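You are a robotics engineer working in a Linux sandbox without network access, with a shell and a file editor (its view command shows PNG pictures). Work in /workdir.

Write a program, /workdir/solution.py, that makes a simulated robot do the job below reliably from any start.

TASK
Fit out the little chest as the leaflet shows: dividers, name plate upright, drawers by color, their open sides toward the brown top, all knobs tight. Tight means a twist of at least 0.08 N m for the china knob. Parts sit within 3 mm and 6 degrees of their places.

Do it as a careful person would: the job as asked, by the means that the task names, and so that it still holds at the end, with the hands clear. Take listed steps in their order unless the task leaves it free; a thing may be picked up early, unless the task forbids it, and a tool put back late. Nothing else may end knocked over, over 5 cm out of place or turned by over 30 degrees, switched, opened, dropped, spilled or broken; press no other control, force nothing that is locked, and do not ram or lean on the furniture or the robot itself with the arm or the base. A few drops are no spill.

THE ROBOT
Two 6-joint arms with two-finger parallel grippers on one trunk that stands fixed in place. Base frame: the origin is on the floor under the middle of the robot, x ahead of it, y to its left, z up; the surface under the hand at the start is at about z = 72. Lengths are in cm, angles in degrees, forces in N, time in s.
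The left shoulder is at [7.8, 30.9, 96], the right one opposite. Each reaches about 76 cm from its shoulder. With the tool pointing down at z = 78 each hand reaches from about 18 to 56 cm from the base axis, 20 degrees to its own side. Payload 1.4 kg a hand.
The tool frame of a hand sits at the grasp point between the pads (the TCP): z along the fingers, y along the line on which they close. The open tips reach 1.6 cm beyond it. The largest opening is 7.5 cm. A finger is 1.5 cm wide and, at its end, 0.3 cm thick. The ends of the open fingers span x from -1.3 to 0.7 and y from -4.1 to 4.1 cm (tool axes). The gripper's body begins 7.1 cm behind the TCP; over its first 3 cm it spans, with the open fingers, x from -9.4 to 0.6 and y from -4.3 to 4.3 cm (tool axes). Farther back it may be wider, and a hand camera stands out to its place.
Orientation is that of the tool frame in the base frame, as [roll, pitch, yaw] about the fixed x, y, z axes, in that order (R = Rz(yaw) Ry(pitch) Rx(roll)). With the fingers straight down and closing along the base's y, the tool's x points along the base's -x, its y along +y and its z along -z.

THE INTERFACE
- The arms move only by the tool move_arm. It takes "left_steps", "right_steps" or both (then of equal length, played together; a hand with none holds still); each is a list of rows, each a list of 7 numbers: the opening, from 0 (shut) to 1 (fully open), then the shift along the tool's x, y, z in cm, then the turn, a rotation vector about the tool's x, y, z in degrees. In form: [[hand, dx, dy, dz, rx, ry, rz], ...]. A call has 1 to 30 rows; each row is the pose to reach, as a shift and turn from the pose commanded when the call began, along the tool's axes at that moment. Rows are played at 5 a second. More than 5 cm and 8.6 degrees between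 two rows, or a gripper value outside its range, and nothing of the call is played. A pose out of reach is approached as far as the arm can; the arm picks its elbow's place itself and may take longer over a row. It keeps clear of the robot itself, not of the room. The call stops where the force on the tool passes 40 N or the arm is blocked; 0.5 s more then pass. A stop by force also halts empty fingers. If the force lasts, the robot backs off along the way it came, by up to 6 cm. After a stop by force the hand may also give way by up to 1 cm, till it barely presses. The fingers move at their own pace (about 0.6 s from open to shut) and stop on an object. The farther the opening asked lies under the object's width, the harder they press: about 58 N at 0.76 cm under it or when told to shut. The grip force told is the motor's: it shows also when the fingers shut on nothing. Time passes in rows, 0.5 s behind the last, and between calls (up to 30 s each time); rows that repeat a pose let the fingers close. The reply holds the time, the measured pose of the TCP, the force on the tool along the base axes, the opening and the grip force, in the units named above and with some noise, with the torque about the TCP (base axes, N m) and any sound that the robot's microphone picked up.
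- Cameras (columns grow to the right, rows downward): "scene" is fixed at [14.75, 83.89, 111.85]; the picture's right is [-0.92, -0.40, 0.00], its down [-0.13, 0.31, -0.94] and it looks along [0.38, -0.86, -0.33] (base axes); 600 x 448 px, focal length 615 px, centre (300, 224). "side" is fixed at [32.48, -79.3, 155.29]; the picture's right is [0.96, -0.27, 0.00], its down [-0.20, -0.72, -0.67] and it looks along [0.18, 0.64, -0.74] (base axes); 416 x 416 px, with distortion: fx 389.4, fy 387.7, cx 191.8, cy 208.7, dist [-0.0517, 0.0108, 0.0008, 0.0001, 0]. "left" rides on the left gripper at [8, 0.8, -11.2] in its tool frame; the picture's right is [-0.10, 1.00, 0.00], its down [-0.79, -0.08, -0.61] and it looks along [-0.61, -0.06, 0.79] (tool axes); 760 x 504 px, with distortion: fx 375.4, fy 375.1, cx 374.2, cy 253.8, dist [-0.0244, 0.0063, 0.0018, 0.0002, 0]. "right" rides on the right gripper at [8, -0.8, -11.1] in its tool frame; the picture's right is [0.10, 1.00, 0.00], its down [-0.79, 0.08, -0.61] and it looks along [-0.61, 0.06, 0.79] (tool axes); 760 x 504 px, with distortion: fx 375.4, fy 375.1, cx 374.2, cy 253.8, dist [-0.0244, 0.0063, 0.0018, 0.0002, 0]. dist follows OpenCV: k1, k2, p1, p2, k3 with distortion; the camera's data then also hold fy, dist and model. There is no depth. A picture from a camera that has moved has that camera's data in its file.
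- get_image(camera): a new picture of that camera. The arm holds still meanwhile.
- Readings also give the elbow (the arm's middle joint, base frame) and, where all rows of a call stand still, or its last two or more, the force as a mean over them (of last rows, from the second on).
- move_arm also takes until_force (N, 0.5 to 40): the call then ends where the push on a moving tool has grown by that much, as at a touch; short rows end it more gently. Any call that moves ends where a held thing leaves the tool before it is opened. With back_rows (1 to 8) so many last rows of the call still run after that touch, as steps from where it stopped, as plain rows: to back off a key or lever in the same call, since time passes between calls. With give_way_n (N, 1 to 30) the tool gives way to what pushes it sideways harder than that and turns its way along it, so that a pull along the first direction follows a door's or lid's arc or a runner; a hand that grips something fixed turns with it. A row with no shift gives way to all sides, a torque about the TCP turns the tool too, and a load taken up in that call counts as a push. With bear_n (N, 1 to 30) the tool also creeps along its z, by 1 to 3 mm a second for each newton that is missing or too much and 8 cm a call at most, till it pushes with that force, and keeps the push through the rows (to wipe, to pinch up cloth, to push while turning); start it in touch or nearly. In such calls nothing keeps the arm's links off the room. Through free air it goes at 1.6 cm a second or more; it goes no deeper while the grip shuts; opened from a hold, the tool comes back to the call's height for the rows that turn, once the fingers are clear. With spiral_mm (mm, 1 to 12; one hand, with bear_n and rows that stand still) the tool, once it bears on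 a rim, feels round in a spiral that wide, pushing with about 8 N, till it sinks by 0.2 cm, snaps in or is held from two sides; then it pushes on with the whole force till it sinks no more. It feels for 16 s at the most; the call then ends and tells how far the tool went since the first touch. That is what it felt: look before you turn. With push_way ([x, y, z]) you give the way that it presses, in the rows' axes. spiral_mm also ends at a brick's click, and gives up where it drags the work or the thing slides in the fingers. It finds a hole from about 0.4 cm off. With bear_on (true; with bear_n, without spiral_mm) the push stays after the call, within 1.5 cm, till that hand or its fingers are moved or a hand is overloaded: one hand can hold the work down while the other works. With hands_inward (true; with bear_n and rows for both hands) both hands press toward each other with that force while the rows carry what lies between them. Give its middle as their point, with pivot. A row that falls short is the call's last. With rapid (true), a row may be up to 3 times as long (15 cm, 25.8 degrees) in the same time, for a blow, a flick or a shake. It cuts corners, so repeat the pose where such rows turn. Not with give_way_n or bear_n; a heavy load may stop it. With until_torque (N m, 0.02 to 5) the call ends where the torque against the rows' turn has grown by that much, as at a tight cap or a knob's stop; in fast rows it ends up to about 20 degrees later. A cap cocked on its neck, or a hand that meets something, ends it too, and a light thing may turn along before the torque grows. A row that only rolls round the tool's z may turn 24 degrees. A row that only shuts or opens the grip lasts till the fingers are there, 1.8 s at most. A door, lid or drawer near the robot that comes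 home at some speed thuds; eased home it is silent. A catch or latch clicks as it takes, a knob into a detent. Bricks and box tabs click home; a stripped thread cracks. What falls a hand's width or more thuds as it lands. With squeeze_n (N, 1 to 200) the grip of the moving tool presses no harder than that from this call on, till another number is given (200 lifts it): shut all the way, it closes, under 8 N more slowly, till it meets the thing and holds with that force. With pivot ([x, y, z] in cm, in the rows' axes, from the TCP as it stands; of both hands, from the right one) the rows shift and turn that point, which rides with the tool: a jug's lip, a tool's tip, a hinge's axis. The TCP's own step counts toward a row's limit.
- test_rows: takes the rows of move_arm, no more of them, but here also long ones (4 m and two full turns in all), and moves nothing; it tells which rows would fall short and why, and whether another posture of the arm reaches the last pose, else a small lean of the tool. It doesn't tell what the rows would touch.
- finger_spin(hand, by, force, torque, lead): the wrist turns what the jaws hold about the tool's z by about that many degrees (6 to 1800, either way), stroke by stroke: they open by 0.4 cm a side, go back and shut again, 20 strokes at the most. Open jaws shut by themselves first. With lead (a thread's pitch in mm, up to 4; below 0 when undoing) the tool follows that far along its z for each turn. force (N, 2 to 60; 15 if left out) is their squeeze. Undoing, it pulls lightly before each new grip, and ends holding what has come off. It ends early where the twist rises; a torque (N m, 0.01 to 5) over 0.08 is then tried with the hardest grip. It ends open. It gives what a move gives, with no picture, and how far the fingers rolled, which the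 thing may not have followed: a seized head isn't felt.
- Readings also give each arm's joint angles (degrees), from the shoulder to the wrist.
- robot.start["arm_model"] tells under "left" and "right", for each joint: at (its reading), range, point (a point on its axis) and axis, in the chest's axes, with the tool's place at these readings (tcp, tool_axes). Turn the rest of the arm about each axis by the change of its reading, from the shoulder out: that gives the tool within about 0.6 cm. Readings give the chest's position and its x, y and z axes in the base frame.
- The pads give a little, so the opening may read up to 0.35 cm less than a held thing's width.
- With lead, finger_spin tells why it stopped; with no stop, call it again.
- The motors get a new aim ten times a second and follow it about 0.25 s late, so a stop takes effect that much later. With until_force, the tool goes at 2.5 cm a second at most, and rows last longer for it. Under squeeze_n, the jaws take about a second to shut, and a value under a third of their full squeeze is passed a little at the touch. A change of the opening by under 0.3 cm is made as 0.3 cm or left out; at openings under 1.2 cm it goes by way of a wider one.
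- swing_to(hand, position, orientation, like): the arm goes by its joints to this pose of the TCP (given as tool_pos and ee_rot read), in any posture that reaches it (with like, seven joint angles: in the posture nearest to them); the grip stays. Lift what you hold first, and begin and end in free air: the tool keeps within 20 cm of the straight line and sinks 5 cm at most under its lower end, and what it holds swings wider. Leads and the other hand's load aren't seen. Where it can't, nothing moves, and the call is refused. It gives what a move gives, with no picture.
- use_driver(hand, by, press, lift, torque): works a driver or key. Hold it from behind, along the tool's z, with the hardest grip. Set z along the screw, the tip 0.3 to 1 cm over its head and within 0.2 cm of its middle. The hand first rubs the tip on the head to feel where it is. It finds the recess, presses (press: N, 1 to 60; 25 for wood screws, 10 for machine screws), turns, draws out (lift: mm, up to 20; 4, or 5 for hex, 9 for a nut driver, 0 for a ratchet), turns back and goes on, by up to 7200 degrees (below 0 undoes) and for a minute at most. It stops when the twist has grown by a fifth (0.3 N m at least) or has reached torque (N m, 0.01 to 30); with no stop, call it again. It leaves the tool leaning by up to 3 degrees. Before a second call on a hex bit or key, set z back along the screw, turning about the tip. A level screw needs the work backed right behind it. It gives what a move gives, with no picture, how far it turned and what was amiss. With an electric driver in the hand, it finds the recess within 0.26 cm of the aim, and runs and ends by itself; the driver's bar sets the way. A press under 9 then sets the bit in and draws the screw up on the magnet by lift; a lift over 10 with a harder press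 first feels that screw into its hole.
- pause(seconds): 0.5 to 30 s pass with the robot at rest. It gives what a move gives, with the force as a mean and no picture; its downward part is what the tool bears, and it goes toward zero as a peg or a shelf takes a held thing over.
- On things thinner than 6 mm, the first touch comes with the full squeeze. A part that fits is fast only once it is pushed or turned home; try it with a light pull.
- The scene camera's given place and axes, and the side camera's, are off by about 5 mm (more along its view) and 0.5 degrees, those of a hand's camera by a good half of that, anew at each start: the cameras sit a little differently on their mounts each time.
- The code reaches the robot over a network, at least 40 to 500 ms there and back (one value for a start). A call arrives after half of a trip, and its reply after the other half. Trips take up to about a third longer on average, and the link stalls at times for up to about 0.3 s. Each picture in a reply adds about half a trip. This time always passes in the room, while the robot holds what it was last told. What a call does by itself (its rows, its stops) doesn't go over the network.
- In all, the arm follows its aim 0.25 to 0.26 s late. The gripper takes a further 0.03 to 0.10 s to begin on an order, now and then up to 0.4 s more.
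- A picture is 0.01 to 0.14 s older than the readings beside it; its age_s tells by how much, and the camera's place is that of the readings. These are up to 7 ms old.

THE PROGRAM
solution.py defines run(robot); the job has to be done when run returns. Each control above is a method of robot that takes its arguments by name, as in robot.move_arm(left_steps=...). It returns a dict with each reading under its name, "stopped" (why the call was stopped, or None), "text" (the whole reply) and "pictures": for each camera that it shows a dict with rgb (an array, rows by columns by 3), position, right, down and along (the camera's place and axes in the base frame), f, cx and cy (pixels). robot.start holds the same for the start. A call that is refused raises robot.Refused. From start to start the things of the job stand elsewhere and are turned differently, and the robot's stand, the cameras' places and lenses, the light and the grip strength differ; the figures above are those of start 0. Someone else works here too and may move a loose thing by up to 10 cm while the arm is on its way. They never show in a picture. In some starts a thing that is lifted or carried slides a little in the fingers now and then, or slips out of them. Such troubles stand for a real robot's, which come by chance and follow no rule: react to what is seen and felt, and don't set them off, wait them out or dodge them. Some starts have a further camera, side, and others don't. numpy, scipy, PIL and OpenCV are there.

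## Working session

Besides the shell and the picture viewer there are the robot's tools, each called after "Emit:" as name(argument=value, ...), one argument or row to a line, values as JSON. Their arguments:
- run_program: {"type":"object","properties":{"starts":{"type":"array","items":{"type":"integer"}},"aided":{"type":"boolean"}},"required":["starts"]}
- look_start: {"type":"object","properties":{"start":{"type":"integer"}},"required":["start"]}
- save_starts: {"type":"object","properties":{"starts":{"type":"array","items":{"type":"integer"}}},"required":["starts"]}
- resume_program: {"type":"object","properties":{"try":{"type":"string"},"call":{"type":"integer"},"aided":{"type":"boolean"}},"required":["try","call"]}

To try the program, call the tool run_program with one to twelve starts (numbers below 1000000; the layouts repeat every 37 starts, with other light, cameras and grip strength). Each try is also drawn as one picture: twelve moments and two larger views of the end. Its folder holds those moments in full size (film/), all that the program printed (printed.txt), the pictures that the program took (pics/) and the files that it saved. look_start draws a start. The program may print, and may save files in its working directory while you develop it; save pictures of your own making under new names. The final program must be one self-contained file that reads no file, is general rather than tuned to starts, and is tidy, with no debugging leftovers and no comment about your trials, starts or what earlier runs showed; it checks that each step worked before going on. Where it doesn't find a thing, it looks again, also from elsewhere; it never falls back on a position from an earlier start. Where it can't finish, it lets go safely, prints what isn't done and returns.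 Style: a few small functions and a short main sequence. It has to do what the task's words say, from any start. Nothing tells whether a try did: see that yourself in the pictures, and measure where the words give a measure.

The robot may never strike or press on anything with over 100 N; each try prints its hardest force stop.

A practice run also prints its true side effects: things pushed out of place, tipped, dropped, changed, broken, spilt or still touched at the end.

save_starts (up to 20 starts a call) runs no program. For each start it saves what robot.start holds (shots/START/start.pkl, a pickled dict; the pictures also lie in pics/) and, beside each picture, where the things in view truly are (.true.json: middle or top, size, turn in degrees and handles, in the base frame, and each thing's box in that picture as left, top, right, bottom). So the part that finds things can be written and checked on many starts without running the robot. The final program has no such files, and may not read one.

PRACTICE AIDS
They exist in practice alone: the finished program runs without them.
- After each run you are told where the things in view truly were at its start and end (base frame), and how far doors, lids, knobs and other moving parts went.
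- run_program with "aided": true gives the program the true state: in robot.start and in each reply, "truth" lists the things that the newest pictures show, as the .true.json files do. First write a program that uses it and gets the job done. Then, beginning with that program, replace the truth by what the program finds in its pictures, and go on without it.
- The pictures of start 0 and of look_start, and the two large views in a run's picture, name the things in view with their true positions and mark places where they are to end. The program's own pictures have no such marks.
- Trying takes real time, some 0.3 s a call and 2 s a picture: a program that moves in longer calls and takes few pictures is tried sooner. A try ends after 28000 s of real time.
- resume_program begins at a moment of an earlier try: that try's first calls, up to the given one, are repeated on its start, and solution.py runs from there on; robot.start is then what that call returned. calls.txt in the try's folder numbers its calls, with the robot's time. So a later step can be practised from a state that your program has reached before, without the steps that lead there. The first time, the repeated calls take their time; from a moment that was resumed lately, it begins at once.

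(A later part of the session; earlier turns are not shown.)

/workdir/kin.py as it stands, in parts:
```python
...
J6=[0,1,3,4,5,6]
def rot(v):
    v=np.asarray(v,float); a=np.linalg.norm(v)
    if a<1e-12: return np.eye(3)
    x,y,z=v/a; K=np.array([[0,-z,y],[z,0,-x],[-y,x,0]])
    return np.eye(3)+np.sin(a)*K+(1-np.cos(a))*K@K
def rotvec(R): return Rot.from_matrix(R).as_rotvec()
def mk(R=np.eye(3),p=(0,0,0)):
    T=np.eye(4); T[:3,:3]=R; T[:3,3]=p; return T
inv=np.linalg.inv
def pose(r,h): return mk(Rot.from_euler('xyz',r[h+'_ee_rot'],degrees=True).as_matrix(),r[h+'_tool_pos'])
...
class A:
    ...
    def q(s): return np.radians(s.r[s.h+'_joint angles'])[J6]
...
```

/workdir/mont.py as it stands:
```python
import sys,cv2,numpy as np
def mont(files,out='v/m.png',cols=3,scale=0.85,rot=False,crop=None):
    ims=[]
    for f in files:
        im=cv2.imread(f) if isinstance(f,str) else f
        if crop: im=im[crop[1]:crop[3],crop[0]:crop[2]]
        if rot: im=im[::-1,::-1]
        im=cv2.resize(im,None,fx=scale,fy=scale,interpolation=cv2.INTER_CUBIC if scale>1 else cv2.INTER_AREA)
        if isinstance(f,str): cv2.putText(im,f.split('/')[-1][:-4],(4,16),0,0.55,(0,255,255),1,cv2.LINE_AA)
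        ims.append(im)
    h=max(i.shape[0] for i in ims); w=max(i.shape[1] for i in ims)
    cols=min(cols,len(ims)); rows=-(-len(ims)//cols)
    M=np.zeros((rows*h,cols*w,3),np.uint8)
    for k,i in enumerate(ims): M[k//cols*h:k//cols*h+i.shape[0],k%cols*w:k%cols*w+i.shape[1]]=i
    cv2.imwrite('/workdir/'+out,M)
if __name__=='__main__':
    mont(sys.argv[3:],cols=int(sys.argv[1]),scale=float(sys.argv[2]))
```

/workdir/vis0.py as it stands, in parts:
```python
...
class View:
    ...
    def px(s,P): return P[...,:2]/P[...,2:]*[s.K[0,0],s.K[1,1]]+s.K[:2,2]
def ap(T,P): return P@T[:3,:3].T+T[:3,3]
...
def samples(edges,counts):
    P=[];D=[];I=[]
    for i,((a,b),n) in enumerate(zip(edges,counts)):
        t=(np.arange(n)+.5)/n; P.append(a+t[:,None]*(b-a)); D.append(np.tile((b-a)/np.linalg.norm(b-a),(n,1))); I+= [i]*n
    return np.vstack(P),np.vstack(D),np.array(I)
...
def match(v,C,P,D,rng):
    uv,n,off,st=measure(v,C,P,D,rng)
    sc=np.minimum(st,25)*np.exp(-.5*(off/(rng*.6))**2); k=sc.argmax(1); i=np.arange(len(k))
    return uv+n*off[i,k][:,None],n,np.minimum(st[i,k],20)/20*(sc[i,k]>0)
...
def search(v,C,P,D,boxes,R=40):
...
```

View /workdir/v/m.png

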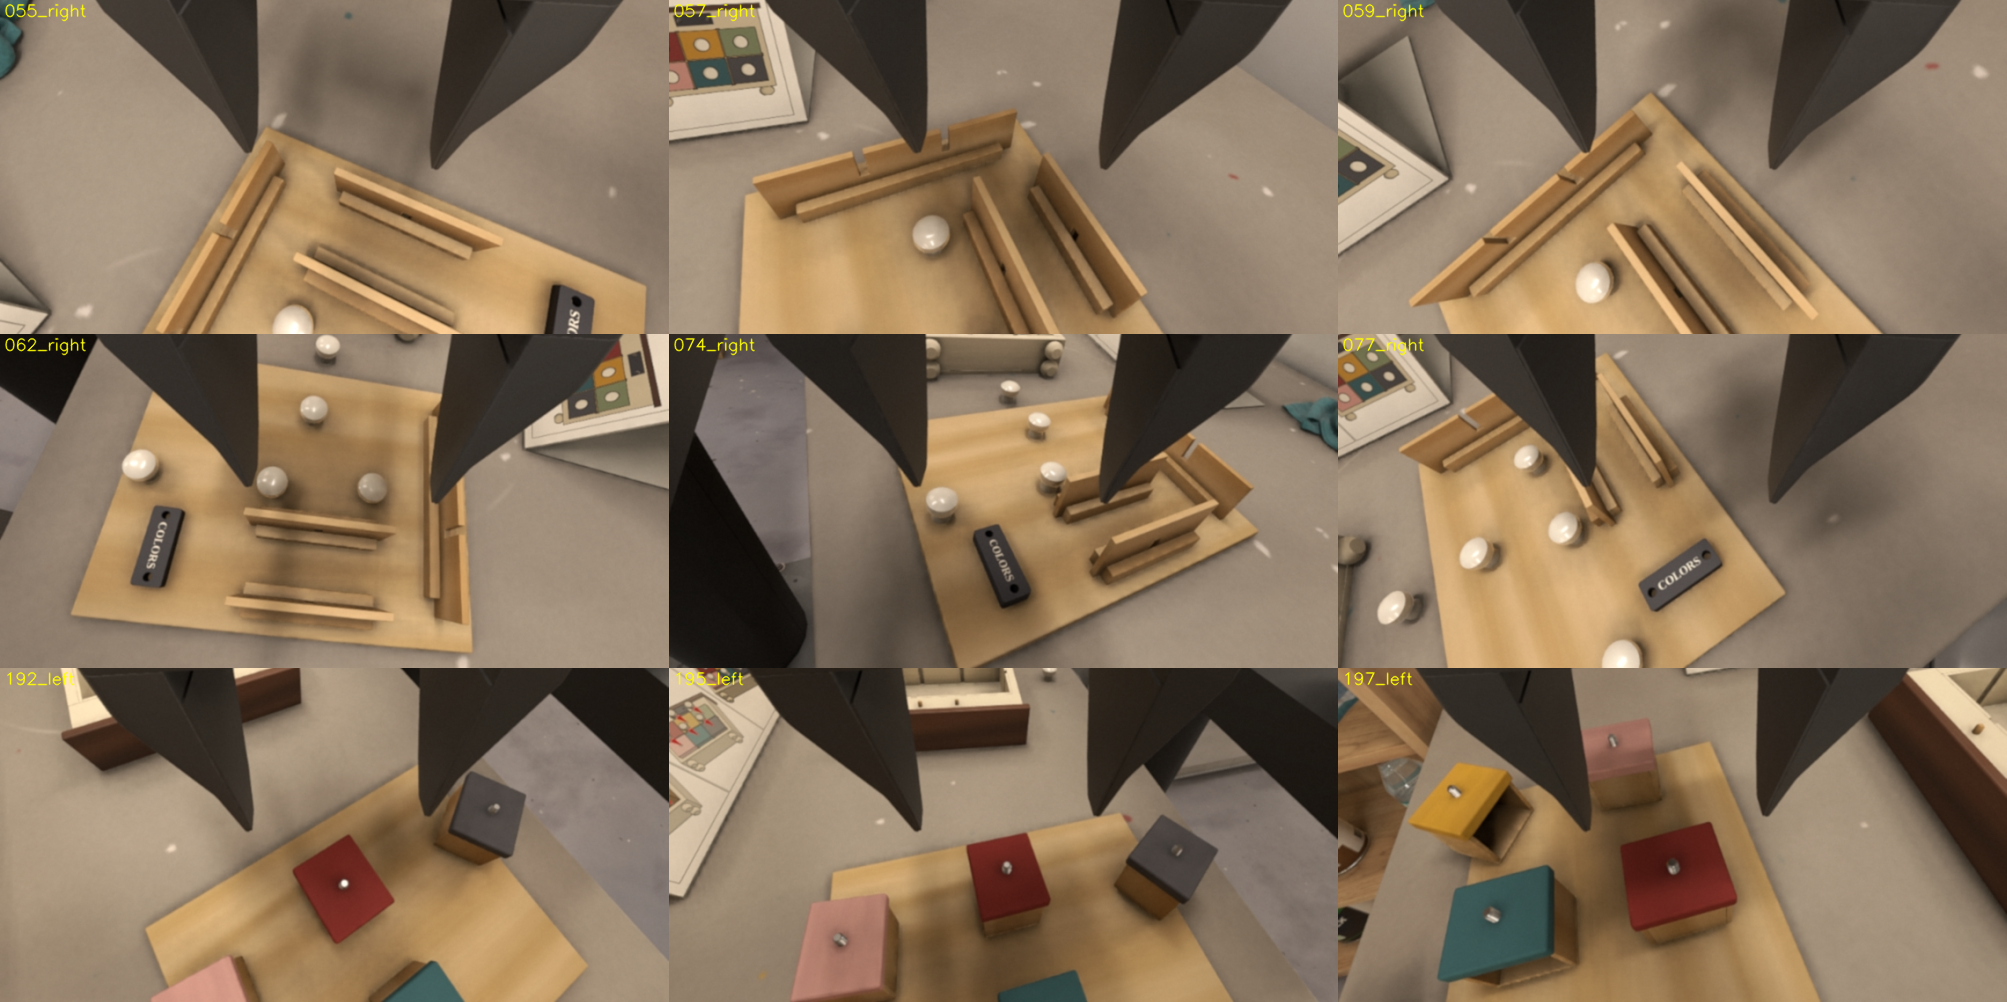

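```bash
cd /workdir; cat > k3.py <<'E'
from kin import *
from scipy.optimize import least_squares
np.set_printoptions(precision=3,suppress=True,linewidth=200)
def Rx(a): return rot([a,0,0])
def Ry(a): return rot([0,a,0])
def Rz(a): return rot([0,0,a])
def fk(q,s,c):
    e,L1,L2,L3,tx,tz,z0=c; a=np.cumsum(q[1:4]); L=np.array([L1,L2,L3])
    R=Rz(q[0])@Ry(a[2])@Rx(q[4])@Rz(q[5])
    return mk(R,np.array([6,30*s,z0])+Rz(q[0])@[e+L@np.sin(a),0,L@np.cos(a)]+R@[tx,0,tz])
D=[]
for d in ('runs/006_start5','runs/006_start10'):
  am,log=pickle.load(open(d+'/log.pkl','rb'))
  D+=[(1 if e['h']=='left' else -1,np.radians(e['r'][e['h']+'_joint angles'])[J6],pose(e['r'],e['h'])) for e in log if e['tag']=='view']
def conv(j,s,b): return np.array([-s*j[0],j[1],j[2]-b,j[3]+b,s*(j[4]-np.pi/2)*S4,s*j[5]*S5])
for S4 in (1,-1):
  for S5 in (1,-1):
    def res(p):
        r=[]
        for s,j,T in D:
            e=inv(T)@fk(conv(j,s,p[7]),s,p[:7]); r+=[*e[:3,3],*(rotvec(e[:3,:3])*20)]
        return r
    s=least_squares(res,[2,26.4,25.2,7.38,4.4,16.66,96,.24]); print(S4,S5,s.x,np.degrees(s.x[7]),np.std(s.fun))
E
python3 k3.py
cat > geo_fing2.py <<'E'
from vis0 import *
from mont import mont
np.set_printoptions(precision=2,suppress=True,linewidth=200)
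G=dict(x0=.53,y0=.23,y1=.70,y2=1.18,y3=2.2,a0=-.65,a1=-1.25,a2=-2.1,a3=-3.2,a4=-4.5,i0=.04,i1=.06,i2=.08,i3=.12,i4=.2,zt=1.65,z1=-1.0)
def model(g,gap):
    E=[]
    for s in (-1,1):
        o=[(g['x0'],g['y0'],1.45),(g['x0'],g['y1'],g['z1']),(g['x0'],g['y2'],-2.2),(g['x0'],g['y3'],-4.4)]
        i=[(g['a0'],g['i0'],1.6),(g['a1'],g['i1'],.9),(g['a2'],g['i2'],0),(g['a3'],g['i3'],-1.3),(g['a4'],g['i4'],-2.7)]
        t=[(g['x0'],.05,g['zt']),(g['x0'],.16,g['zt'])]
        k=[(.3,g['i0'],1.65),(g['a0'],g['i0'],1.6)]
        for L in (o,i,t,k):
            L=[np.array([x,s*(gap/2+y),z]) for x,y,z in L]; E+=list(zip(L,L[1:]))
    return E
cnt=[12,6,10,5,6,8,8,2,5]*2
inst=[]
for d in ('runs/007_start23','runs/007_start25'):
  am,log=pickle.load(open(d+'/log.pkl','rb'))
  for h in ('right','left'):
    X=[e for e in log if e['tag']=='pic' and e['h']==h][:4]
    inst.append([(View(e['pic']),e['r'][h+'_finger_gap'],inv(pose(e['r'],h))) for e in X])
for i in range(37):
    s=pickle.load(open(f'shots/{i}/start.pkl','rb'))
    for h in ('right','left'): inst.append([(View(s['pictures'][h]),7.5,inv(pose(s,h)))])
X=[]
for I in inst:
    M=I[0][2]@I[0][0].T
    for v,g,_ in I: v.free[:]=True
    X.append(dict(V=I,M=M,p=np.zeros(6)))
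def cam(x,p): return inv(x['M']@mk(rot(p[3:]),p[:3]))
pri=np.array([.25,.25,.35,.004,.004,.004]); keys=list(G)
for x in X:
    v,g,_=x['V'][0]; P,D,_=samples(model(G,g),cnt); C=search(v,cam(x,x['p']),P,D,np.array([[[99,99,99],[100,100,100.]]]),25)
    r=rotvec((C@x['M'])[:3,:3]); x['p'][:2]=-r[1]*13,r[0]*13
for rng in (8,6,4,3,2,2,2,2,2,2,2,2):
    H=np.eye(len(keys))*100.; b=np.zeros(len(keys)); rr=[]
    for x in X:
      for it in range(2):
        Js=[];Gs=[];Rs=[];Ws=[]
        for v,g,_ in x['V']:
            P,D,_=samples(model(G,g),cnt); C=cam(x,x['p']); m,n,w=match(v,C,P,D,rng)
            f=lambda C,P:(v.px(ap(C,P))*n).sum(1); f0=f(C,P); r=(m*n).sum(1)-f0
            Js.append(np.array([(f(cam(x,x['p']+1e-4*e),P)-f0)/1e-4 for e in np.eye(6)]).T)
            if it: Gs.append(np.array([(f(C,samples(model({**G,k:G[k]+.001},g),cnt)[0])-f0)/.001 for k in keys]).T)
            Rs.append(r); Ws.append(w/(1+(r/(rng*.25))**2))
        Jm=np.vstack(Js); r=np.concatenate(Rs); W=np.concatenate(Ws); Ai=inv(Jm.T@(Jm*W[:,None])+np.diag(1/pri**2)); gp=Jm.T@(W*r)-x['p']/pri**2
        x['p']=x['p']+Ai@gp
      Jg=np.vstack(Gs); Bm=Jm.T@(Jg*W[:,None]); H+=Jg.T@(Jg*W[:,None])-Bm.T@Ai@Bm; b+=Jg.T@(W*r)-Bm.T@Ai@gp; rr.append(np.median(abs(r))); x['Ai']=Ai@Bm
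    d=np.linalg.solve(H,b)
    for k,u in zip(keys,d): G[k]+=u
    for x in X: x['p']-=x['Ai']@d
print({k:round(float(u),3) for k,u in G.items()}); print(np.array(rr))
p=np.array([x['p'] for x in X]); p[:,3:]=np.degrees(p[:,3:]); print(p.mean(0),p.std(0),abs(p).max(0)); print(p[:4])
E
python3 geo_fing2.py
```

```text
1 1 [  5.385  22.24   22.657  41.631  -1.261 -22.467  97.927   0.115] 6.582454426320709 17.55017588911505
1 -1 [  5.946  24.088  23.041  36.475   4.058 -16.086  97.319   0.149] 8.523572197775675 3.398262627196422
-1 1 [ 2.517 23.663 24.098 -1.292 -1.602 23.028 97.024  0.182] 10.436382489698383 17.422884345624173
-1 -1 [ 2.004 26.379 25.237  7.37   4.4   16.638 96.01   0.24 ] 13.726118726370363 0.020545190125466812
{'x0': 0.611, 'y0': 0.295, 'y1': 0.751, 'y2': 1.21, 'y3': 2.134, 'a0': -0.514, 'a1': -1.144, 'a2': -1.929, 'a3': -3.113, 'a4': -4.366, 'i0': 0.009, 'i1': 0.003, 'i2': 0.01, 'i3': 0.095, 'i4': 0.178, 'zt': 1.559, 'z1': -1.099}
[0.08 0.1  0.11 0.1  0.06 0.09 0.05 0.07 0.07 0.09 0.05 0.09 0.09 0.09 0.07 0.14 0.12 0.12 0.07 0.05 0.05 0.1  0.07 0.08 0.11 0.07 0.08 0.07 0.07 0.08 0.07 0.1  0.06 0.1  0.09 0.09 0.07 0.09 0.07
 0.1  0.09 0.11 0.13 0.07 0.06 0.11 0.06 0.11 0.09 0.11 0.06 0.1  0.07 0.1  0.06 0.06 0.09 0.05 0.09 0.06 0.07 0.09 0.07 0.08 0.07 0.08 0.08 0.08 0.09 0.1  0.07 0.12 0.08 0.13 0.1  0.09 0.08 0.05]
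[ 0.06 -0.01  0.03  0.01  0.04  0.02] [0.17 0.2  0.3  0.1  0.08 0.15] [0.46 0.5  1.01 0.23 0.25 0.4 ]
[[ 0.01 -0.03 -0.09 -0.01 -0.25 -0.16]
 [ 0.29 -0.06 -0.36 -0.13  0.16 -0.04]
 [ 0.23 -0.18  0.28 -0.18 -0.   -0.06]
 [ 0.2  -0.02 -0.02  0.03  0.02 -0.18]]
```

```bash
mkdir -p /workdir/src && cd /workdir && cat > src/00_head.py <<'E'
"""Fits out the little color chest: dividers, name plate, drawers and knobs.

Lengths are in cm and angles in radians; a pose is a 4 x 4 matrix in the base frame.
"""
import itertools
from dataclasses import dataclass

import cv2
import numpy as np
from scipy.optimize import least_squares
from scipy.spatial.transform import Rotation

DEG = np.pi / 180
TABLE = 72.0
BOARD = 72.9


class Trouble(Exception):
    """A step didn't work."""


E
cat > src/10_geometry.py <<'E'
# ---------------------------------------------------------------- poses

def shift(x=0.0, y=0.0, z=0.0):
    """Pure translations; the arguments may be arrays."""
    xyz = np.stack(np.broadcast_arrays(x, y, z), -1)
    poses = np.tile(np.eye(4), xyz.shape[:-1] + (1, 1))
    poses[..., :3, 3] = xyz
    return poses


def turn(axis, angle):
    """Pure turns about the x, y or z axis; the angle may be an array."""
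    angle = np.asarray(angle, float)
    i, j = {"x": (1, 2), "y": (2, 0), "z": (0, 1)}[axis]
    poses = np.tile(np.eye(4), angle.shape + (1, 1))
    poses[..., i, i] = poses[..., j, j] = np.cos(angle)
    poses[..., j, i] = np.sin(angle)
    poses[..., i, j] = -np.sin(angle)
    return poses


def from_twist(twist):
    """Poses from a shift and a rotation vector."""
    twist = np.asarray(twist, float)
    poses = shift(*twist[..., :3].T)
    poses[..., :3, :3] = Rotation.from_rotvec(twist[..., 3:]).as_matrix()
    return poses


def to_twist(poses):
    return np.concatenate([poses[..., :3, 3], Rotation.from_matrix(poses[..., :3, :3]).as_rotvec()], -1)


def invert(poses):
    return np.linalg.inv(poses)


def carry(poses, points):
    """Points given in the poses' axes, in the parent's axes."""
    return points @ np.swapaxes(poses[..., :3, :3], -1, -2) + poses[..., None, :3, 3]


def norm(vectors):
    return np.linalg.norm(vectors, axis=-1)


def unit(vectors):
    return vectors / (norm(vectors)[..., None] + 1e-12)


def yaw_of(pose):
    return np.arctan2(pose[..., 1, 0], pose[..., 0, 0])


def lean_of(pose):
    return np.arccos(np.clip(pose[..., 2, 2], -1, 1))


def standing(x, y, z, yaw):
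    return shift(x, y, z) @ turn("z", yaw)


def pointing_down(x, y, z, yaw=0.0, pitch=0.0):
    """A tool pose; with a positive pitch the fingers point ahead."""
    return standing(x, y, z, yaw) @ turn("y", np.pi - np.asarray(pitch))


def blend(start, end, parts):
    """Poses that lie the given parts of the way from start to end."""
    return start @ from_twist(np.outer(parts, to_twist(invert(start) @ end)))


def grid(*axes):
    """All combinations of the values, as one flat array for each axis."""
    return [values.ravel() for values in np.meshgrid(*axes, indexing="ij")]


# ---------------------------------------------------------------- the arm's build

SHOULDER = 2.0
LINKS = np.array([26.38, 25.24, 7.37])
WRIST_TO_TCP = shift(4.4, 0, 16.64)
JOINT_LOW = np.array([-140, -80, 10, -74, -88, -118]) * DEG
JOINT_HIGH = np.array([140, 110, 160, 101, 88, 118]) * DEG
JOINT_FRICTION = np.array([0.3, 1.2, 0.8, 0.5, 0.6, 0.5]) * DEG


def forward(joints, side):
    """Tool poses for joint angles: base, shoulder, elbow, wrist pitch, wrist yaw and roll."""
    slopes = np.cumsum(joints[..., 1:4], -1)
    wrist = shift(SHOULDER + np.sin(slopes) @ LINKS, 0, np.cos(slopes) @ LINKS)
    hand = turn("y", slopes[..., 2]) @ turn("x", joints[..., 4]) @ turn("z", joints[..., 5])
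    return standing(6, 30 * side, 96, joints[..., 0]) @ wrist @ hand @ WRIST_TO_TCP


def backward(poses, side):
    """Joint angles for tool poses. Out of reach, the elbow's angle is negative."""
    wrist = shift(-6, -30 * side, -96) @ poses @ invert(WRIST_TO_TCP)
    base = np.arctan2(wrist[..., 1, 3], wrist[..., 0, 3])
    wrist = turn("z", -base) @ wrist
    slope = np.pi - np.arctan2(wrist[..., 0, 2], -wrist[..., 2, 2])
    out = wrist[..., 0, 3] - SHOULDER - LINKS[2] * np.sin(slope)
    up = wrist[..., 2, 3] - LINKS[2] * np.cos(slope)
    bend = (out ** 2 + up ** 2 - LINKS[0] ** 2 - LINKS[1] ** 2) / (2 * LINKS[0] * LINKS[1])
    elbow = np.where(bend > 1, 1 - bend, np.arccos(np.clip(bend, -1, 1)))
    shoulder = np.arctan2(out, up) - np.arctan2(LINKS[1] * np.sin(elbow), LINKS[0] + LINKS[1] * np.cos(elbow))
    side_turn = -np.arcsin(np.clip(wrist[..., 1, 2], -1, 1))
    roll = np.arctan2(wrist[..., 1, 0], wrist[..., 1, 1])
    return np.stack([base, shoulder, elbow, slope - shoulder - elbow, side_turn, roll], -1)


def joint_room(joints):
    """How far the nearest joint is from its end."""
    return np.minimum(joints - JOINT_LOW, JOINT_HIGH - joints).min(-1)


def joint_levers(joints):
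    """The lever of the hand's weight at the shoulder, the elbow and the wrist."""
    slopes = np.cumsum(joints[..., 1:4], -1)
    reaches = np.sin(slopes) * (LINKS + [0, 0, 3])
    return np.cumsum(reaches[..., ::-1], -1)[..., ::-1]


E
cat > src/20_vision.py <<'E'
# ---------------------------------------------------------------- pictures and edge fitting

NO_BOXES = np.zeros((0, 2, 3))
FINGER_OUTSIDE = np.array([[0.61, 0.295, 1.45], [0.61, 0.75, -1.1], [0.61, 1.21, -2.2], [0.61, 2.134, -4.4]])
FINGER_INSIDE = np.array([[0.3, 0.01, 1.65], [-0.514, 0.01, 1.6], [-1.144, 0.0, 0.9], [-1.929, 0.01, 0.0],
                          [-3.113, 0.095, -1.3], [-4.366, 0.178, -2.7]])
FINGER_TIP = np.array([[0.61, 0.05, 1.56], [0.61, 0.16, 1.56]])


def on_finger(points, side, gap):
    return (np.asarray(points) + [0, gap / 2, 0]) * [1, side, 1]


class Shape:
    """Points along a thing's edges, and boxes that fill it, in its own axes."""

    def __init__(self, lines, boxes=NO_BOXES, step=0.25):
        points, tangents = [], []
        for line in lines:
            for a, b in itertools.pairwise(np.array(line, float)):
                count = max(1, round(norm(b - a) / step))
                points.append(a + np.outer((np.arange(count) + 0.5) / count, b - a))
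                tangents.append(np.tile(unit(b - a), (count, 1)))
        self.points, self.tangents = np.vstack(points), np.vstack(tangents)
        self.boxes = np.sort(np.array(boxes, float), axis=1)

    def edges(self, eye):
        """The edge points that the thing itself doesn't hide from the eye, and their directions."""
        seen = ~behind(self.points, eye, self.boxes)
        return self.points[seen], self.tangents[seen]


def behind(points, eye, boxes):
    """Which points one of the boxes hides from the eye."""
    rays = unit(eye - points)[:, None] + 1e-9
    first = (boxes[:, 0] + 0.01 - points[:, None]) / rays
    second = (boxes[:, 1] - 0.01 - points[:, None]) / rays
    enter, leave = np.minimum(first, second).max(-1), np.maximum(first, second).min(-1)
    return (leave > np.maximum(enter, 0)).any(-1)


def finger_shape(gap):
    lines = [on_finger(line, side, gap) for side in (-1, 1) for line in (FINGER_OUTSIDE, FINGER_INSIDE, FINGER_TIP)]
    return Shape(lines, step=0.15)


class View:
    """A picture without distortion, the camera's pose, and the mask of what the gripper leaves free."""

    def __init__(self, picture, camera):
        self.focal = np.array([picture["f"], picture.get("fy", picture["f"])])
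        self.centre = np.array([picture["cx"], picture["cy"]])
        lens = np.c_[np.r_[np.diag(self.focal), [[0, 0]]], [*self.centre, 1]]
        bend = np.array(picture.get("dist", np.zeros(5)), float)
        straight = cv2.undistort(np.ascontiguousarray(picture["rgb"]), lens, bend)
        self.rgb = cv2.GaussianBlur(straight.astype(np.float32), (0, 0), 0.6)
        self.free = cv2.erode((straight.max(2) > 0).astype(np.uint8), np.ones((7, 7)), borderValue=0)
        self.camera = camera

    def mask_gripper(self, tool, gap):
        root = [[0.61, 2.7, -5.3], [0.61, 2.8, -7.5], [0.61, 0, -7.5], [-8.6, 0.3, -7.5]]
        finger = np.vstack([FINGER_TIP, FINGER_OUTSIDE, root, FINGER_INSIDE[::-1]])
        body = [[0.8, -7, -6.1], [0.8, 7, -6.1], [2, 7, -10.5], [2, -7, -10.5]]
        hidden = np.zeros_like(self.free)
        for outline in (on_finger(finger, -1, gap), on_finger(finger, 1, gap), np.array(body)):
            cv2.fillPoly(hidden, [self.project(carry(tool, outline)).round().astype(np.int32)], 1)
        self.free[cv2.dilate(hidden, np.ones((7, 7))) > 0] = 0

    @property
    def eye(self):
        return self.camera[:3, 3]

    def project(self, points):
        local = (points - self.eye) @ self.camera[:3, :3]
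        return local[..., :2] / np.maximum(local[..., 2:], 0.5) * self.focal + self.centre

    def on_level(self, pixels, height):
        """The points at a height that the pixels show."""
        flat = (pixels - self.centre) / self.focal
        rays = np.concatenate([flat, np.ones_like(flat[..., :1])], -1) @ self.camera[:3, :3].T
        return self.eye + rays * (height - self.eye[2]) / np.minimum(rays[..., 2:], -1e-3)

    def sample(self, image, pixels):
        """The image's values at an array of pixels; zero outside the picture."""
        rows = np.asarray(pixels, np.float32).reshape(-1, 2)
        padded = np.resize(rows, (len(rows) // 1024 + 1, 1024, 2))
        values = cv2.remap(image, padded, None, cv2.INTER_LINEAR)
        return values.reshape(-1, *image.shape[2:])[:len(rows)].reshape(pixels.shape[:-1] + image.shape[2:])

    def shows(self, points, covers=()):
        """Which points lie in the free part of the picture and not behind a cover, a (pose, boxes) pair."""
        seen = self.sample(self.free, self.project(points)) > 0
        for pose, boxes in covers:
            local = carry(invert(pose), np.vstack([points, self.eye]))
            seen &= ~behind(local[:-1], local[-1], boxes)
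        return seen

    def find_edges(self, points, tangents, reach):
        """Across each point: the normal, the pixel of the likeliest edge within reach, and its weight."""
        pixels = self.project(points)
        along = unit(self.project(points + 0.01 * tangents) - pixels)
        normals = along[:, ::-1] * [-1, 1]
        offsets = np.arange(-reach - 1, reach + 1.1, 0.5)
        across = pixels[:, None] + normals[:, None] * offsets[:, None]
        profile = sum(self.sample(self.rgb, across + step * along[:, None]) for step in (-1, 0, 1)) / 3
        slope = norm(profile[:, 2:] - profile[:, :-2])
        before, here, after = slope[:, :-2], slope[:, 1:-1], slope[:, 2:]
        peaks = (here > before) & (here >= after) & (here > 3) & (self.sample(self.free, across[:, 2:-2]) > 0)
        places = offsets[2:-2] + 0.25 * peaks * (before - after) / np.where(peaks, before - 2 * here + after, -1)
        merit = peaks * np.minimum(here, 25) * np.exp(-0.5 * (places / (0.6 * reach)) ** 2)
        best = np.arange(len(points)), merit.argmax(1)
        return normals, pixels + normals * places[best][:, None], peaks[best] * np.minimum(here[best] / 14, 1)


@dataclass
class Fit:
    pose: np.ndarray
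    quality: float
    count: int

    @property
    def evidence(self):
        return (self.quality - 0.4) * self.count


def match_edges(shape, pose, view, reach, covers):
    points, tangents = shape.edges(carry(invert(pose), view.eye[None])[0])
    seen = view.shows(carry(pose, points), covers)
    return (view, points[seen], *view.find_edges(carry(pose, points[seen]), tangents[seen] @ pose[:3, :3].T, reach))


def edge_errors(pose, view, points, normals, targets):
    """How far the edges lie from the projected points, and how that changes with a twist of the pose."""
    to_camera = invert(view.camera) @ pose
    local = carry(to_camera, points)
    pull = normals * view.focal / local[:, 2:]
    pull = np.c_[pull, -(pull * local[:, :2]).sum(1) / local[:, 2]] @ to_camera[:3, :3]
    return ((targets - view.project(carry(pose, points))) * normals).sum(1), np.c_[pull, np.cross(points, pull)]


def fit_shape(shape, pose, views, spread, reaches=(8, 5, 3, 2), covers=(), anchor=None):
    """Moves a shape onto the edges in the views. The spread tells, in the shape's axes, how far
    it may lie from the anchor, which is the first pose unless one is given."""
    anchor = pose if anchor is None else anchor
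    stiffness = np.diag(1 / np.square(spread))
    for reach in reaches:
        matches = [match_edges(shape, pose, view, reach, covers) for view in views]
        weights = np.concatenate([match[4] for match in matches])
        if len(weights) < 8:
            return Fit(pose, 0.0, 0)
        for _ in range(3):
            errors, slopes = map(np.concatenate, zip(*(edge_errors(pose, *match[:4]) for match in matches)))
            weighted = slopes.T * weights / (1 + (4 * errors / reach) ** 2)
            back = stiffness @ to_twist(invert(pose) @ anchor)
            pose = pose @ from_twist(np.linalg.solve(weighted @ slopes + stiffness, weighted @ errors + back))
    return Fit(pose, float(np.mean(weights * (abs(errors) < 1))), len(weights))


def loose(cm, degrees):
    """A spread that is the same along all axes."""
    return np.array([cm] * 3 + [degrees * DEG] * 3)


E
cat > src/30_arm.py <<'E'
# ---------------------------------------------------------------- an arm

FULL_GAP = 7.5
SAG = np.array([0.025, 0.05, 0.075]) * DEG
WOBBLE = np.outer([(-1) ** (row // 2) * (2.2 - 0.22 * (row // 2)) for row in range(18)],
                  JOINT_FRICTION * [1, 1, -1, 1, 1, 1])


def true_joints(joints, errors):
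    """The joints' true angles, given their readings and the arm's errors."""
    bent = joints + errors[:6]
    bent[..., 1:4] += joint_levers(joints) * (SAG + errors[6:9])
    return bent


def true_pose(joints, side, errors):
    return shift(*errors[9:12]) @ forward(true_joints(joints, errors), side)


def read_pose(reply, name):
    pose = shift(*reply[name + "_tool_pos"])
    pose[:3, :3] = Rotation.from_euler("xyz", reply[name + "_ee_rot"], degrees=True).as_matrix()
    return pose


def read_camera(picture):
    pose = shift(*picture["position"])
    pose[:3, :3] = Rotation.from_matrix(np.c_[picture["right"], picture["down"], picture["along"]]).as_matrix()
    return pose


class Arm:
    """One arm with its camera. All poses are true ones: the readings are corrected by `errors`, which
    holds the joints' offsets, their sag and the shift of the arm's base."""

    def __init__(self, robot, name):
        self.robot, self.name = robot, name
        self.side = 1 if name == "left" else -1
        self.errors = np.zeros(12)
        self.opening = 1.0
        self.take_reply(robot.start)
        self.aim = self.joints
        self.read_mount = invert(read_pose(robot.start, name)) @ read_camera(robot.start["pictures"][name])
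        self.mount = self.read_mount

    def take_reply(self, reply):
        self.reply = reply
        self.joints = backward(read_pose(reply, self.name), self.side)
        self.gap = reply[self.name + "_finger_gap"]

    @property
    def tool(self):
        return true_pose(self.joints, self.side, self.errors)

    def solve(self, poses):
        """The readings at which the tool truly has these poses."""
        wanted = backward(shift(*-self.errors[9:12]) @ poses, self.side)
        joints = wanted - self.errors[:6]
        return joints + wanted - true_joints(joints, self.errors)

    def room(self, poses):
        return joint_room(self.solve(poses))

    def rows(self, path):
        steps = to_twist(invert(forward(self.aim, self.side)) @ forward(path, self.side))
        return np.c_[np.full(len(path), self.opening), steps[:, :3], steps[:, 3:] / DEG].tolist()

    def play(self, path, **options):
        """Plays joint angles, one row each, and tells why it was stopped, if it was."""
        for part in np.array_split(path, len(path) // 22 + 1):
            self.take_reply(self.robot.move_arm(**{self.name + "_steps": self.rows(part)}, **options))
            lost = norm(forward(part[-1], self.side)[:3, 3] - forward(self.joints, self.side)[:3, 3]) > 4
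            self.aim = self.joints if self.reply["stopped"] or lost else part[-1]
            if self.reply["stopped"] or lost:
                return self.reply["stopped"] or "fell short"
        return None

    def spaced(self, path, step):
        """Rows from the aim through the path, at most a step in cm and 7 degrees apart."""
        path = np.vstack([self.aim, path])
        poses = forward(path, self.side)
        moves = to_twist(invert(poses[:-1]) @ poses[1:])
        way = np.r_[0, np.cumsum(np.maximum(norm(moves[:, :3]) / step, norm(moves[:, 3:]) / (7 * DEG)) + 1e-6)]
        marks = np.linspace(0, way[-1], int(way[-1]) + 2)[1:]
        return np.stack([np.interp(marks, way, column) for column in path.T], -1)

    def line(self, pose, step=2.0, wobble=0.0, **options):
        """Moves straight to a pose. A dying wobble at the end shakes the joints free of their friction."""
        path = self.solve(blend(true_pose(self.aim, self.side, self.errors), pose, np.linspace(0, 1, 13)[1:]))
        return self.follow(path, step, wobble, **options)

    def follow(self, path, step, wobble, **options):
        rows = self.spaced(path, step)
        if wobble:
            rows = np.vstack([rows, path[-1] + wobble * WOBBLE, path[-1]])
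        stopped = self.play(rows, **options)
        if wobble and not stopped:
            self.aim = (self.aim + self.joints) / 2
        return stopped

    def swing(self, pose, wobble=0.0):
        """Goes by the joints to a pose, no lower on the way than at the lower end."""
        path = self.aim + np.outer(np.linspace(0, 1, 21), self.solve(pose) - self.aim)
        poses = forward(path, self.side)
        sunk = np.maximum(poses[[0, -1], 2, 3].min() - poses[:, 2, 3], 0)
        raised = backward(shift(z=sunk) @ poses, self.side)
        path = np.where((joint_room(raised) > 0)[:, None], raised, path)
        return self.follow(path[1:], 4.0, wobble)

    def set_gap(self, gap, rows=3, **options):
        self.opening = min(gap / FULL_GAP, 1.0)
        return self.play(np.tile(self.aim, (rows, 1)), **options)

    def look(self, masked=True):
        picture = self.robot.get_image(camera=self.name)["pictures"][self.name]
        self.joints = backward(read_camera(picture) @ invert(self.read_mount), self.side)
        view = View(picture, self.tool @ self.mount)
        if masked:
            view.mask_gripper(self.tool, self.gap)
        return view


def fit_mount(arm, views, gaps):
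    """Finds where the camera truly sits, from the fingers' outlines in views at several gaps."""
    best = None
    for x, y in zip(*grid([-0.3, 0, 0.3], [-0.3, 0, 0.3])):
        tool = shift(x, y)
        for view, gap in zip(views * 2, gaps * 2):
            view.camera = arm.read_mount
            reaches = (8, 5, 3, 2) if view is views[0] else (2,)
            fit = fit_shape(finger_shape(gap), tool, [view], [0.3, 0.3, 0.4, *[0.25 * DEG] * 3], reaches,
                            anchor=np.eye(4))
            tool = fit.pose
        if best is None or fit.quality > best.quality:
            best = fit
    return best


E
cat > src/40_shapes.py <<'E'
# ---------------------------------------------------------------- the things' shapes

RIM = 5.2
FLOOR = 0.8
CELL_X, CELL_Y = 5.9, 5.1


def rectangle(x0, x1, y0, y1, z):
    return [(x0, y0, z), (x1, y0, z), (x1, y1, z), (x0, y1, z), (x0, y0, z)]


def chest_shape():
    """The chest lies on its back; the origin is under the middle of its cavity, y points to the brown top."""
    lines = [rectangle(-9.8, 9.8, -6.05, 8.25, RIM), rectangle(-10.4, 10.4, 8.3, 9.15, 5.8)]
    boxes = [[(-9.8, -6.05, 0), (9.8, 8.25, FLOOR)], [(-10.4, 8.3, 0), (10.4, 9.15, 5.8)],
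             [(-9.8, -6.05, 0), (9.8, -5.15, RIM)], [(-9.8, 5.15, 0), (9.8, 8.25, RIM)]]
    for side in (-1, 1):
        boxes.append([(side * 8.9, -6.05, 0), (side * 9.8, 8.25, RIM)])
        lines += [[(side * 9.8, -6.05, 0), (side * 9.8, -6.05, RIM)], [(side * 10.4, 9.15, 0), (side * 10.4, 9.15, 5.8)]]
        for a, b in ((-4.85, -0.31), (0.31, 4.85)):
            boxes.append([(side * 8.6, a, 0), (side * 9.8, b, RIM)])
            lines += [[(side * 8.6, a, z), (side * 8.6, b, z)] for z in (FLOOR, RIM)]
        for a, b in ((-8.6, -3.26), (-2.64, 2.64), (3.26, 8.6)):
            boxes.append([(a, side * 4.85, 0), (b, side * 5.85, RIM)])
            lines += [[(a, side * 4.85, z), (b, side * 4.85, z)] for z in (FLOOR, RIM)]
        grooves = [(side * 8.6, y) for y in (-0.31, 0.31)] + [(x, side * 4.85) for x in (-3.26, -2.64, 2.64, 3.26)]
        lines += [[(x, y, FLOOR), (x, y, RIM)] for x, y in grooves]
    return Shape(lines, boxes, step=0.3)


CHEST = chest_shape()


E
cat > src/50_calibrate.py <<'E'
# ---------------------------------------------------------------- calibration

ERROR_SPREAD = np.r_[[3 * DEG] * 6, [0.03 * DEG] * 3, [1.0] * 3]
SURVEY = [(26, 42, 101, 0, 0), (46, 36, 98, 0, 15), (44, 10, 98, -25, 15), (26, 14, 101, -20, 0)]


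def rest_pose(arm):
    return pointing_down(22, 48 * arm.side, 98)


def survey_poses(arm):
    return [pointing_down(x, y * arm.side, z, yaw * arm.side * DEG, pitch * DEG) for x, y, z, yaw, pitch in SURVEY]


def viewing_poses(arm, target, distance, yaws, pitches, tilts=(0,)):
    """Tool poses from which the camera sees the target clear of the fingers."""
    yaw, pitch, tilt = grid(yaws, pitches, tilts)
    sight = arm.mount[:3, 3] + distance * np.array([-np.sin(22 * DEG), 0, np.cos(22 * DEG)])
    return pointing_down(*target, yaw, pitch) @ turn("x", tilt) @ shift(*-sight)


def calibration_poses(arm, chest, count):
    """Views of the chest whose joint angles differ as much as they can, ordered by the wrist's roll."""
    middle = carry(chest, np.array([[0, 1.2, RIM]]))[0]
    poses = np.vstack([viewing_poses(arm, middle, distance, np.arange(-180, 180, 15) * DEG,
                                     np.array([-15, 0, 15]) * DEG, np.array([-15, 0, 15]) * DEG)
                       for distance in (24, 32)])
    usable = (arm.room(poses) > 6 * DEG) & (poses[:, 2, 3] > 86) & (poses[:, 0, 3] > 24)
    poses = poses[usable & (poses[:, 0, 3] < middle[0] + 3) & (poses[:, 1, 3] * arm.side > -18)]
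    joints = arm.solve(poses) * [2, 2, 1, 2, 2, 1]
    chosen = [int(joints[:, 5].argmin())]
    while len(chosen) < count:
        chosen.append(int(norm(joints[:, None] - joints[chosen]).min(1).argmax()))
    return poses[sorted(chosen, key=lambda index: joints[index, 5])]


def fit_errors(arms, sightings, chest):
    """Fits the arms' errors and the chest's place to sightings: (arm, joints, chest in the tool's axes).
    Gives the chest's pose and each sighting's misfit."""
    def misfits(values):
        errors = dict(zip(arms, values[3:].reshape(-1, 12)))
        seen = np.array([true_pose(joints, arm.side, errors[arm]) @ local for arm, joints, local in sightings])
        return to_twist(invert(standing(*values[:2], TABLE, values[2])) @ seen) * [1, 1, 1, 15, 15, 15]

    def residuals(values):
        sizes = misfits(values) / 0.1
        sizes /= (1 + (sizes ** 2).sum(1, keepdims=True) / 25) ** 0.25
        return np.r_[sizes.ravel(), values[3:] / np.tile(ERROR_SPREAD, len(arms))]

    first = np.r_[chest[:2, 3], yaw_of(chest), np.concatenate([arm.errors for arm in arms])]
    values = least_squares(residuals, first, x_scale=np.r_[1, 1, 0.05, np.tile(ERROR_SPREAD, len(arms))]).x
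    for arm, errors in zip(arms, values[3:].reshape(-1, 12)):
        arm.errors = errors
    return standing(*values[:2], TABLE, values[2]), norm(misfits(values))


E
cat > build.py <<'E'
import glob,sys,os
def lib(): return ''.join(open(f).read() for f in sorted(glob.glob('/workdir/src/*.py')))
src=lib()
open('/workdir/lib.py','w').write(src)
extra=''.join(open(f).read()+'\n' for f in sys.argv[1:])
if extra or 'def run(' in src: open('/workdir/solution.py','w').write(src.rstrip()+'\n'+('\n\n'+extra if extra else ''))
E
cat > dev_data.py <<'E'
import pickle,time
np.set_printoptions(precision=2,suppress=True,linewidth=200)
def truth_chest(robot):
    t=[t for t in robot.start['truth'] if 'frame' in t['name']][0]
    return standing(*t['centre'][:2],72,t['yaw']*DEG)@shift(y=-.75)
def multi(view,pose):
    best=None
    for x,y in zip(*grid([-2,0,2],[-2,0,2])):
        f=fit_shape(CHEST,pose@shift(x,y),[view],loose(3,6),(20,14,10,7,5,3,2))
        if best is None or f.evidence>best.evidence: best=f
        if best.quality>.85: break
    return best
class Rec:
    def __init__(s,robot): s.r=robot; s.start=robot.start; s.Refused=robot.Refused; s.last=None
    def __getattr__(s,n):
        def f(**k):
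            s.last=getattr(s.r,n)(**k); return s.last
        return f
def run(robot):
    robot=Rec(robot); log=[]
    arms=[Arm(robot,'right'),Arm(robot,'left')]; chest=truth_chest(robot); sight=[]
    def look(a,tag):
        v=a.look(); log.append(dict(tag=tag,h=a.name,joints=a.joints,aim=a.aim,gap=a.gap,pic=robot.last['pictures'][a.name])); return v
    for a in arms: a.swing(rest_pose(a))
    for a in arms:
        a.swing(pointing_down(40,18*a.side,90))
        vs=[];gs=[]
        for g in (7.5,3):
            a.set_gap(g); vs.append(a.look(False)); gs.append(a.gap)
        f=fit_mount(a,vs,gs); a.mount=invert(f.pose)@a.read_mount; print(a.name,f.quality,to_twist(f.pose))
        a.opening=0
        for p in survey_poses(a): print(a.swing(p),end=' '); look(a,'survey')
        guess=chest
        for p in calibration_poses(a,chest,7):
            print(a.swing(p),end=' '); v=look(a,'cal'); f=multi(v,guess)
            if f.quality>.7: sight.append((a,a.joints,invert(a.tool)@f.pose)); log[-1]['local']=sight[-1][2]; guess=f.pose
            print(round(f.quality,2),end=' ')
        a.swing(rest_pose(a))
    chest2,mis=fit_errors(arms,sight,chest); print('\n',mis,to_twist(invert(chest)@chest2))
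    for a in arms: print(a.errors[:9]/DEG,a.errors[9:])
    rng=np.random.default_rng(0)
    for a in arms:
        a.opening=1
        things=[t for t in robot.start['truth'] if 'frame' not in t['name'] and ('drawer' in t['name'])==(a.side>0)]
        for t in things:
            P=viewing_poses(a,t['centre'],rng.uniform(18,24),np.arange(-180,180,20)*DEG,np.array([0,15,30])*DEG)
            P=P[(a.room(P)>5*DEG)&(P[:,2,3]>83.5)&(P[:,0,3]>24)]
            if len(P): print(a.swing(P[rng.integers(len(P))]),end=' '); look(a,'close '+t['name'])
        a.swing(rest_pose(a))
    for e in log: e['pic']=dict(e['pic'],rgb=cv2.imencode('.png',e['pic']['rgb'])[1])
    pickle.dump(dict(log=log,truth=robot.start['truth'],chest=chest2,arms={a.name:(a.errors,a.mount,a.read_mount) for a in arms}),open('data.pkl','wb'))
E
python3 build.py dev_data.py; python3 -c "
from lib import *
q=np.array([[.3,.5,1.2,1.1,.3,-1.],[ -.5,.2,1.5,.9,-.6,1.9]]); print(backward(forward(q,1),1)-q)
"
```

```text
[[ 0.00000000e+00 -5.55111512e-16  8.88178420e-16 -6.66133815e-16
   0.00000000e+00  1.11022302e-16]
 [ 0.00000000e+00 -2.77555756e-16  2.22044605e-16 -3.33066907e-16
  -2.22044605e-16  0.00000000e+00]]
```

Emit:
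run_program(
  starts=[4,12],
  aided=true,
)

```text
start 4: the program ran to its end; ended at 113 s after 81 calls; force stops 0; side effects: none; picture: runs/008_start4/film.png
truly, at the start (base frame, cm): little chest frame middle [43.6, 17.9, 74.9], turned 94.0 degrees; long divider middle [47.7, -16.3, 75.1], turned -87.0 degrees; short divider middle [38.2, -20.4, 75.1], turned 3.0 degrees; short divider middle [38.6, -25.7, 75.1], turned 3.0 degrees; name plate middle [24.0, -22.5, 73.4], turned 97.0 degrees; red mini drawer middle [35.4, 39.0, 76.0], turned -87.0 degrees; yellow mini drawer middle [43.4, 58.4, 75.6], turned -127.0 degrees; green mini drawer middle [21.9, 47.2, 76.0], turned -106.0 degrees; pink mini drawer middle [44.4, 39.4, 76.0], turned -87.0 degrees; teal mini drawer middle [32.3, 46.7, 76.0], turned 51.0 degrees; grey mini drawer middle [29.5, 27.3, 74.4], turned 36.0 degrees; china knob middle [39.4, -4.5, 73.0], turned -157.0 degrees; china knob middle [41.4, -14.0, 74.1], turned 3.0 degrees; china knob middle [37.6, 0.3, 73.2], turned -135.0 degrees; china knob middle [32.9, -14.2, 74.1], turned -173.0 degrees; china knob middle [25.7, 6.6, 73.2], turned -147.0 degrees
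truly, at the end (base frame, cm): little chest frame middle [43.6, 17.9, 74.9], turned 94.0 degrees; long divider middle [47.7, -16.3, 75.1], turned -87.0 degrees; short divider middle [38.2, -20.4, 75.1], turned 3.0 degrees; short divider middle [38.6, -25.7, 75.1], turned 3.0 degrees; name plate middle [24.0, -22.5, 73.4], turned 97.0 degrees; red mini drawer middle [35.4, 39.0, 76.0], turned -87.0 degrees; yellow mini drawer middle [43.4, 58.4, 75.6], turned -127.0 degrees; green mini drawer middle [21.9, 47.2, 76.0], turned -106.0 degrees; pink mini drawer middle [44.4, 39.4, 76.0], turned -87.0 degrees; teal mini drawer middle [32.3, 46.7, 76.0], turned 51.0 degrees; grey mini drawer middle [29.5, 27.3, 74.4], turned 36.0 degrees; china knob middle [39.4, -4.5, 73.0], turned -157.0 degrees; china knob middle [41.4, -14.0, 74.1], turned 3.0 degrees; china knob middle [37.6, 0.3, 73.2], turned -135.0 degrees; china knob middle [32.9, -14.2, 74.1], turned -173.0 degrees; china knob middle [25.7, 6.6, 73.2], turned -147.0 degrees
right 1.0 [ 0.24 -0.02 -0.12  0.   -0.   -0.  ]
None None None None None 0.54 None 0.57 None 0.62 None 0.79 None 0.93 None 0.96 None 0.87 left 1.0 [-0.34  0.15  0.14 -0.    0.    0.  ]
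None None None None None 0.92 None 0.87 None 0.9 None 0.91 None 0.94 None 0.88 None 0.92 
 [0.21 0.14 0.12 0.1  0.27 0.07 0.11 0.11 0.13 0.08 0.2 ] [-0.17  0.27  0.    0.    0.    0.01]
[-0.06 -1.52  0.1   0.52  1.25 -3.66 -0.01  0.    0.  ] [-0.14  0.53 -0.23]
[ 1.34 -0.63  0.38 -0.02  1.6   0.97 -0.01 -0.02  0.  ] [ 0.14 -0.53  0.49]
None None None None None None None None None

start 12: the program ran to its end; ended at 120 s after 75 calls; force stops 0; side effects: none; picture: runs/008_start12/film.png
truly, at the start (base frame, cm): little chest frame middle [36.2, 15.3, 74.9], turned 29.0 degrees; long divider middle [47.7, -16.5, 75.1], turned -90.0 degrees; short divider middle [38.0, -20.0, 75.1], turned 0.0 degrees; short divider middle [38.0, -25.3, 75.1], turned 0.0 degrees; name plate middle [31.3, -34.1, 72.5], turned -29.0 degrees; red mini drawer middle [35.3, 38.0, 76.0], turned -97.0 degrees; yellow mini drawer middle [48.7, 59.0, 74.4], turned 171.0 degrees; green mini drawer middle [26.3, 57.8, 75.6], turned 66.0 degrees; pink mini drawer middle [46.6, 34.4, 76.0], turned -170.0 degrees; teal mini drawer middle [36.6, 47.9, 76.0], turned 83.0 degrees; grey mini drawer middle [20.4, 44.9, 75.7], turned 123.0 degrees; china knob middle [40.2, -1.3, 73.2], turned -31.0 degrees; china knob middle [41.5, -13.8, 74.1], turned 0.0 degrees; china knob middle [31.3, -9.6, 74.1], turned 176.0 degrees; china knob middle [34.5, -13.8, 74.1], turned 0.0 degrees; china knob middle [20.8, -2.5, 73.2], turned 66.0 degrees
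truly, at the end (base frame, cm): little chest frame middle [36.2, 15.3, 74.9], turned 29.0 degrees; long divider middle [47.7, -16.5, 75.1], turned -90.0 degrees; short divider middle [38.0, -20.0, 75.1], turned 0.0 degrees; short divider middle [38.0, -25.3, 75.1], turned 0.0 degrees; name plate middle [31.3, -34.1, 72.5], turned -29.0 degrees; red mini drawer middle [35.3, 38.0, 76.0], turned -97.0 degrees; yellow mini drawer middle [48.7, 59.0, 74.4], turned 171.0 degrees; green mini drawer middle [26.3, 57.8, 75.6], turned 66.0 degrees; pink mini drawer middle [46.6, 34.4, 76.0], turned -170.0 degrees; teal mini drawer middle [36.6, 47.9, 76.0], turned 83.0 degrees; grey mini drawer middle [20.4, 44.9, 75.7], turned 123.0 degrees; china knob middle [40.2, -1.3, 73.2], turned -31.0 degrees; china knob middle [41.5, -13.8, 74.1], turned 0.0 degrees; china knob middle [31.3, -9.6, 74.1], turned 176.0 degrees; china knob middle [34.5, -13.8, 74.1], turned 0.0 degrees; china knob middle [20.8, -2.5, 73.2], turned 66.0 degrees
right 0.9941860437393188 [ 0.18 -0.15  0.14  0.01  0.   -0.  ]
None None None None None 0.68 None 0.43 None 0.92 None 0.97 None 0.93 None 0.83 None 0.96 left 0.9679730534553528 [ 0.14  0.   -0.09 -0.    0.    0.  ]
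None None None None None 0.48 None 0.4 None 0.48 None 0.91 None 0.85 None 0.91 None 0.54 
 [0.14 0.11 0.09 0.29 0.04 0.11 0.14 0.07] [-0.69 -0.23  0.    0.    0.   -0.  ]
[-0.19 -0.18 -1.4   3.88  2.03 -1.14 -0.01 -0.01 -0.  ] [ 0.1  -0.15 -0.31]
[-0.79 -1.89  0.43 -0.9  -0.58 -6.08  0.02 -0.01  0.  ] [-0.1   0.15  0.44]
None None None None None None None
```

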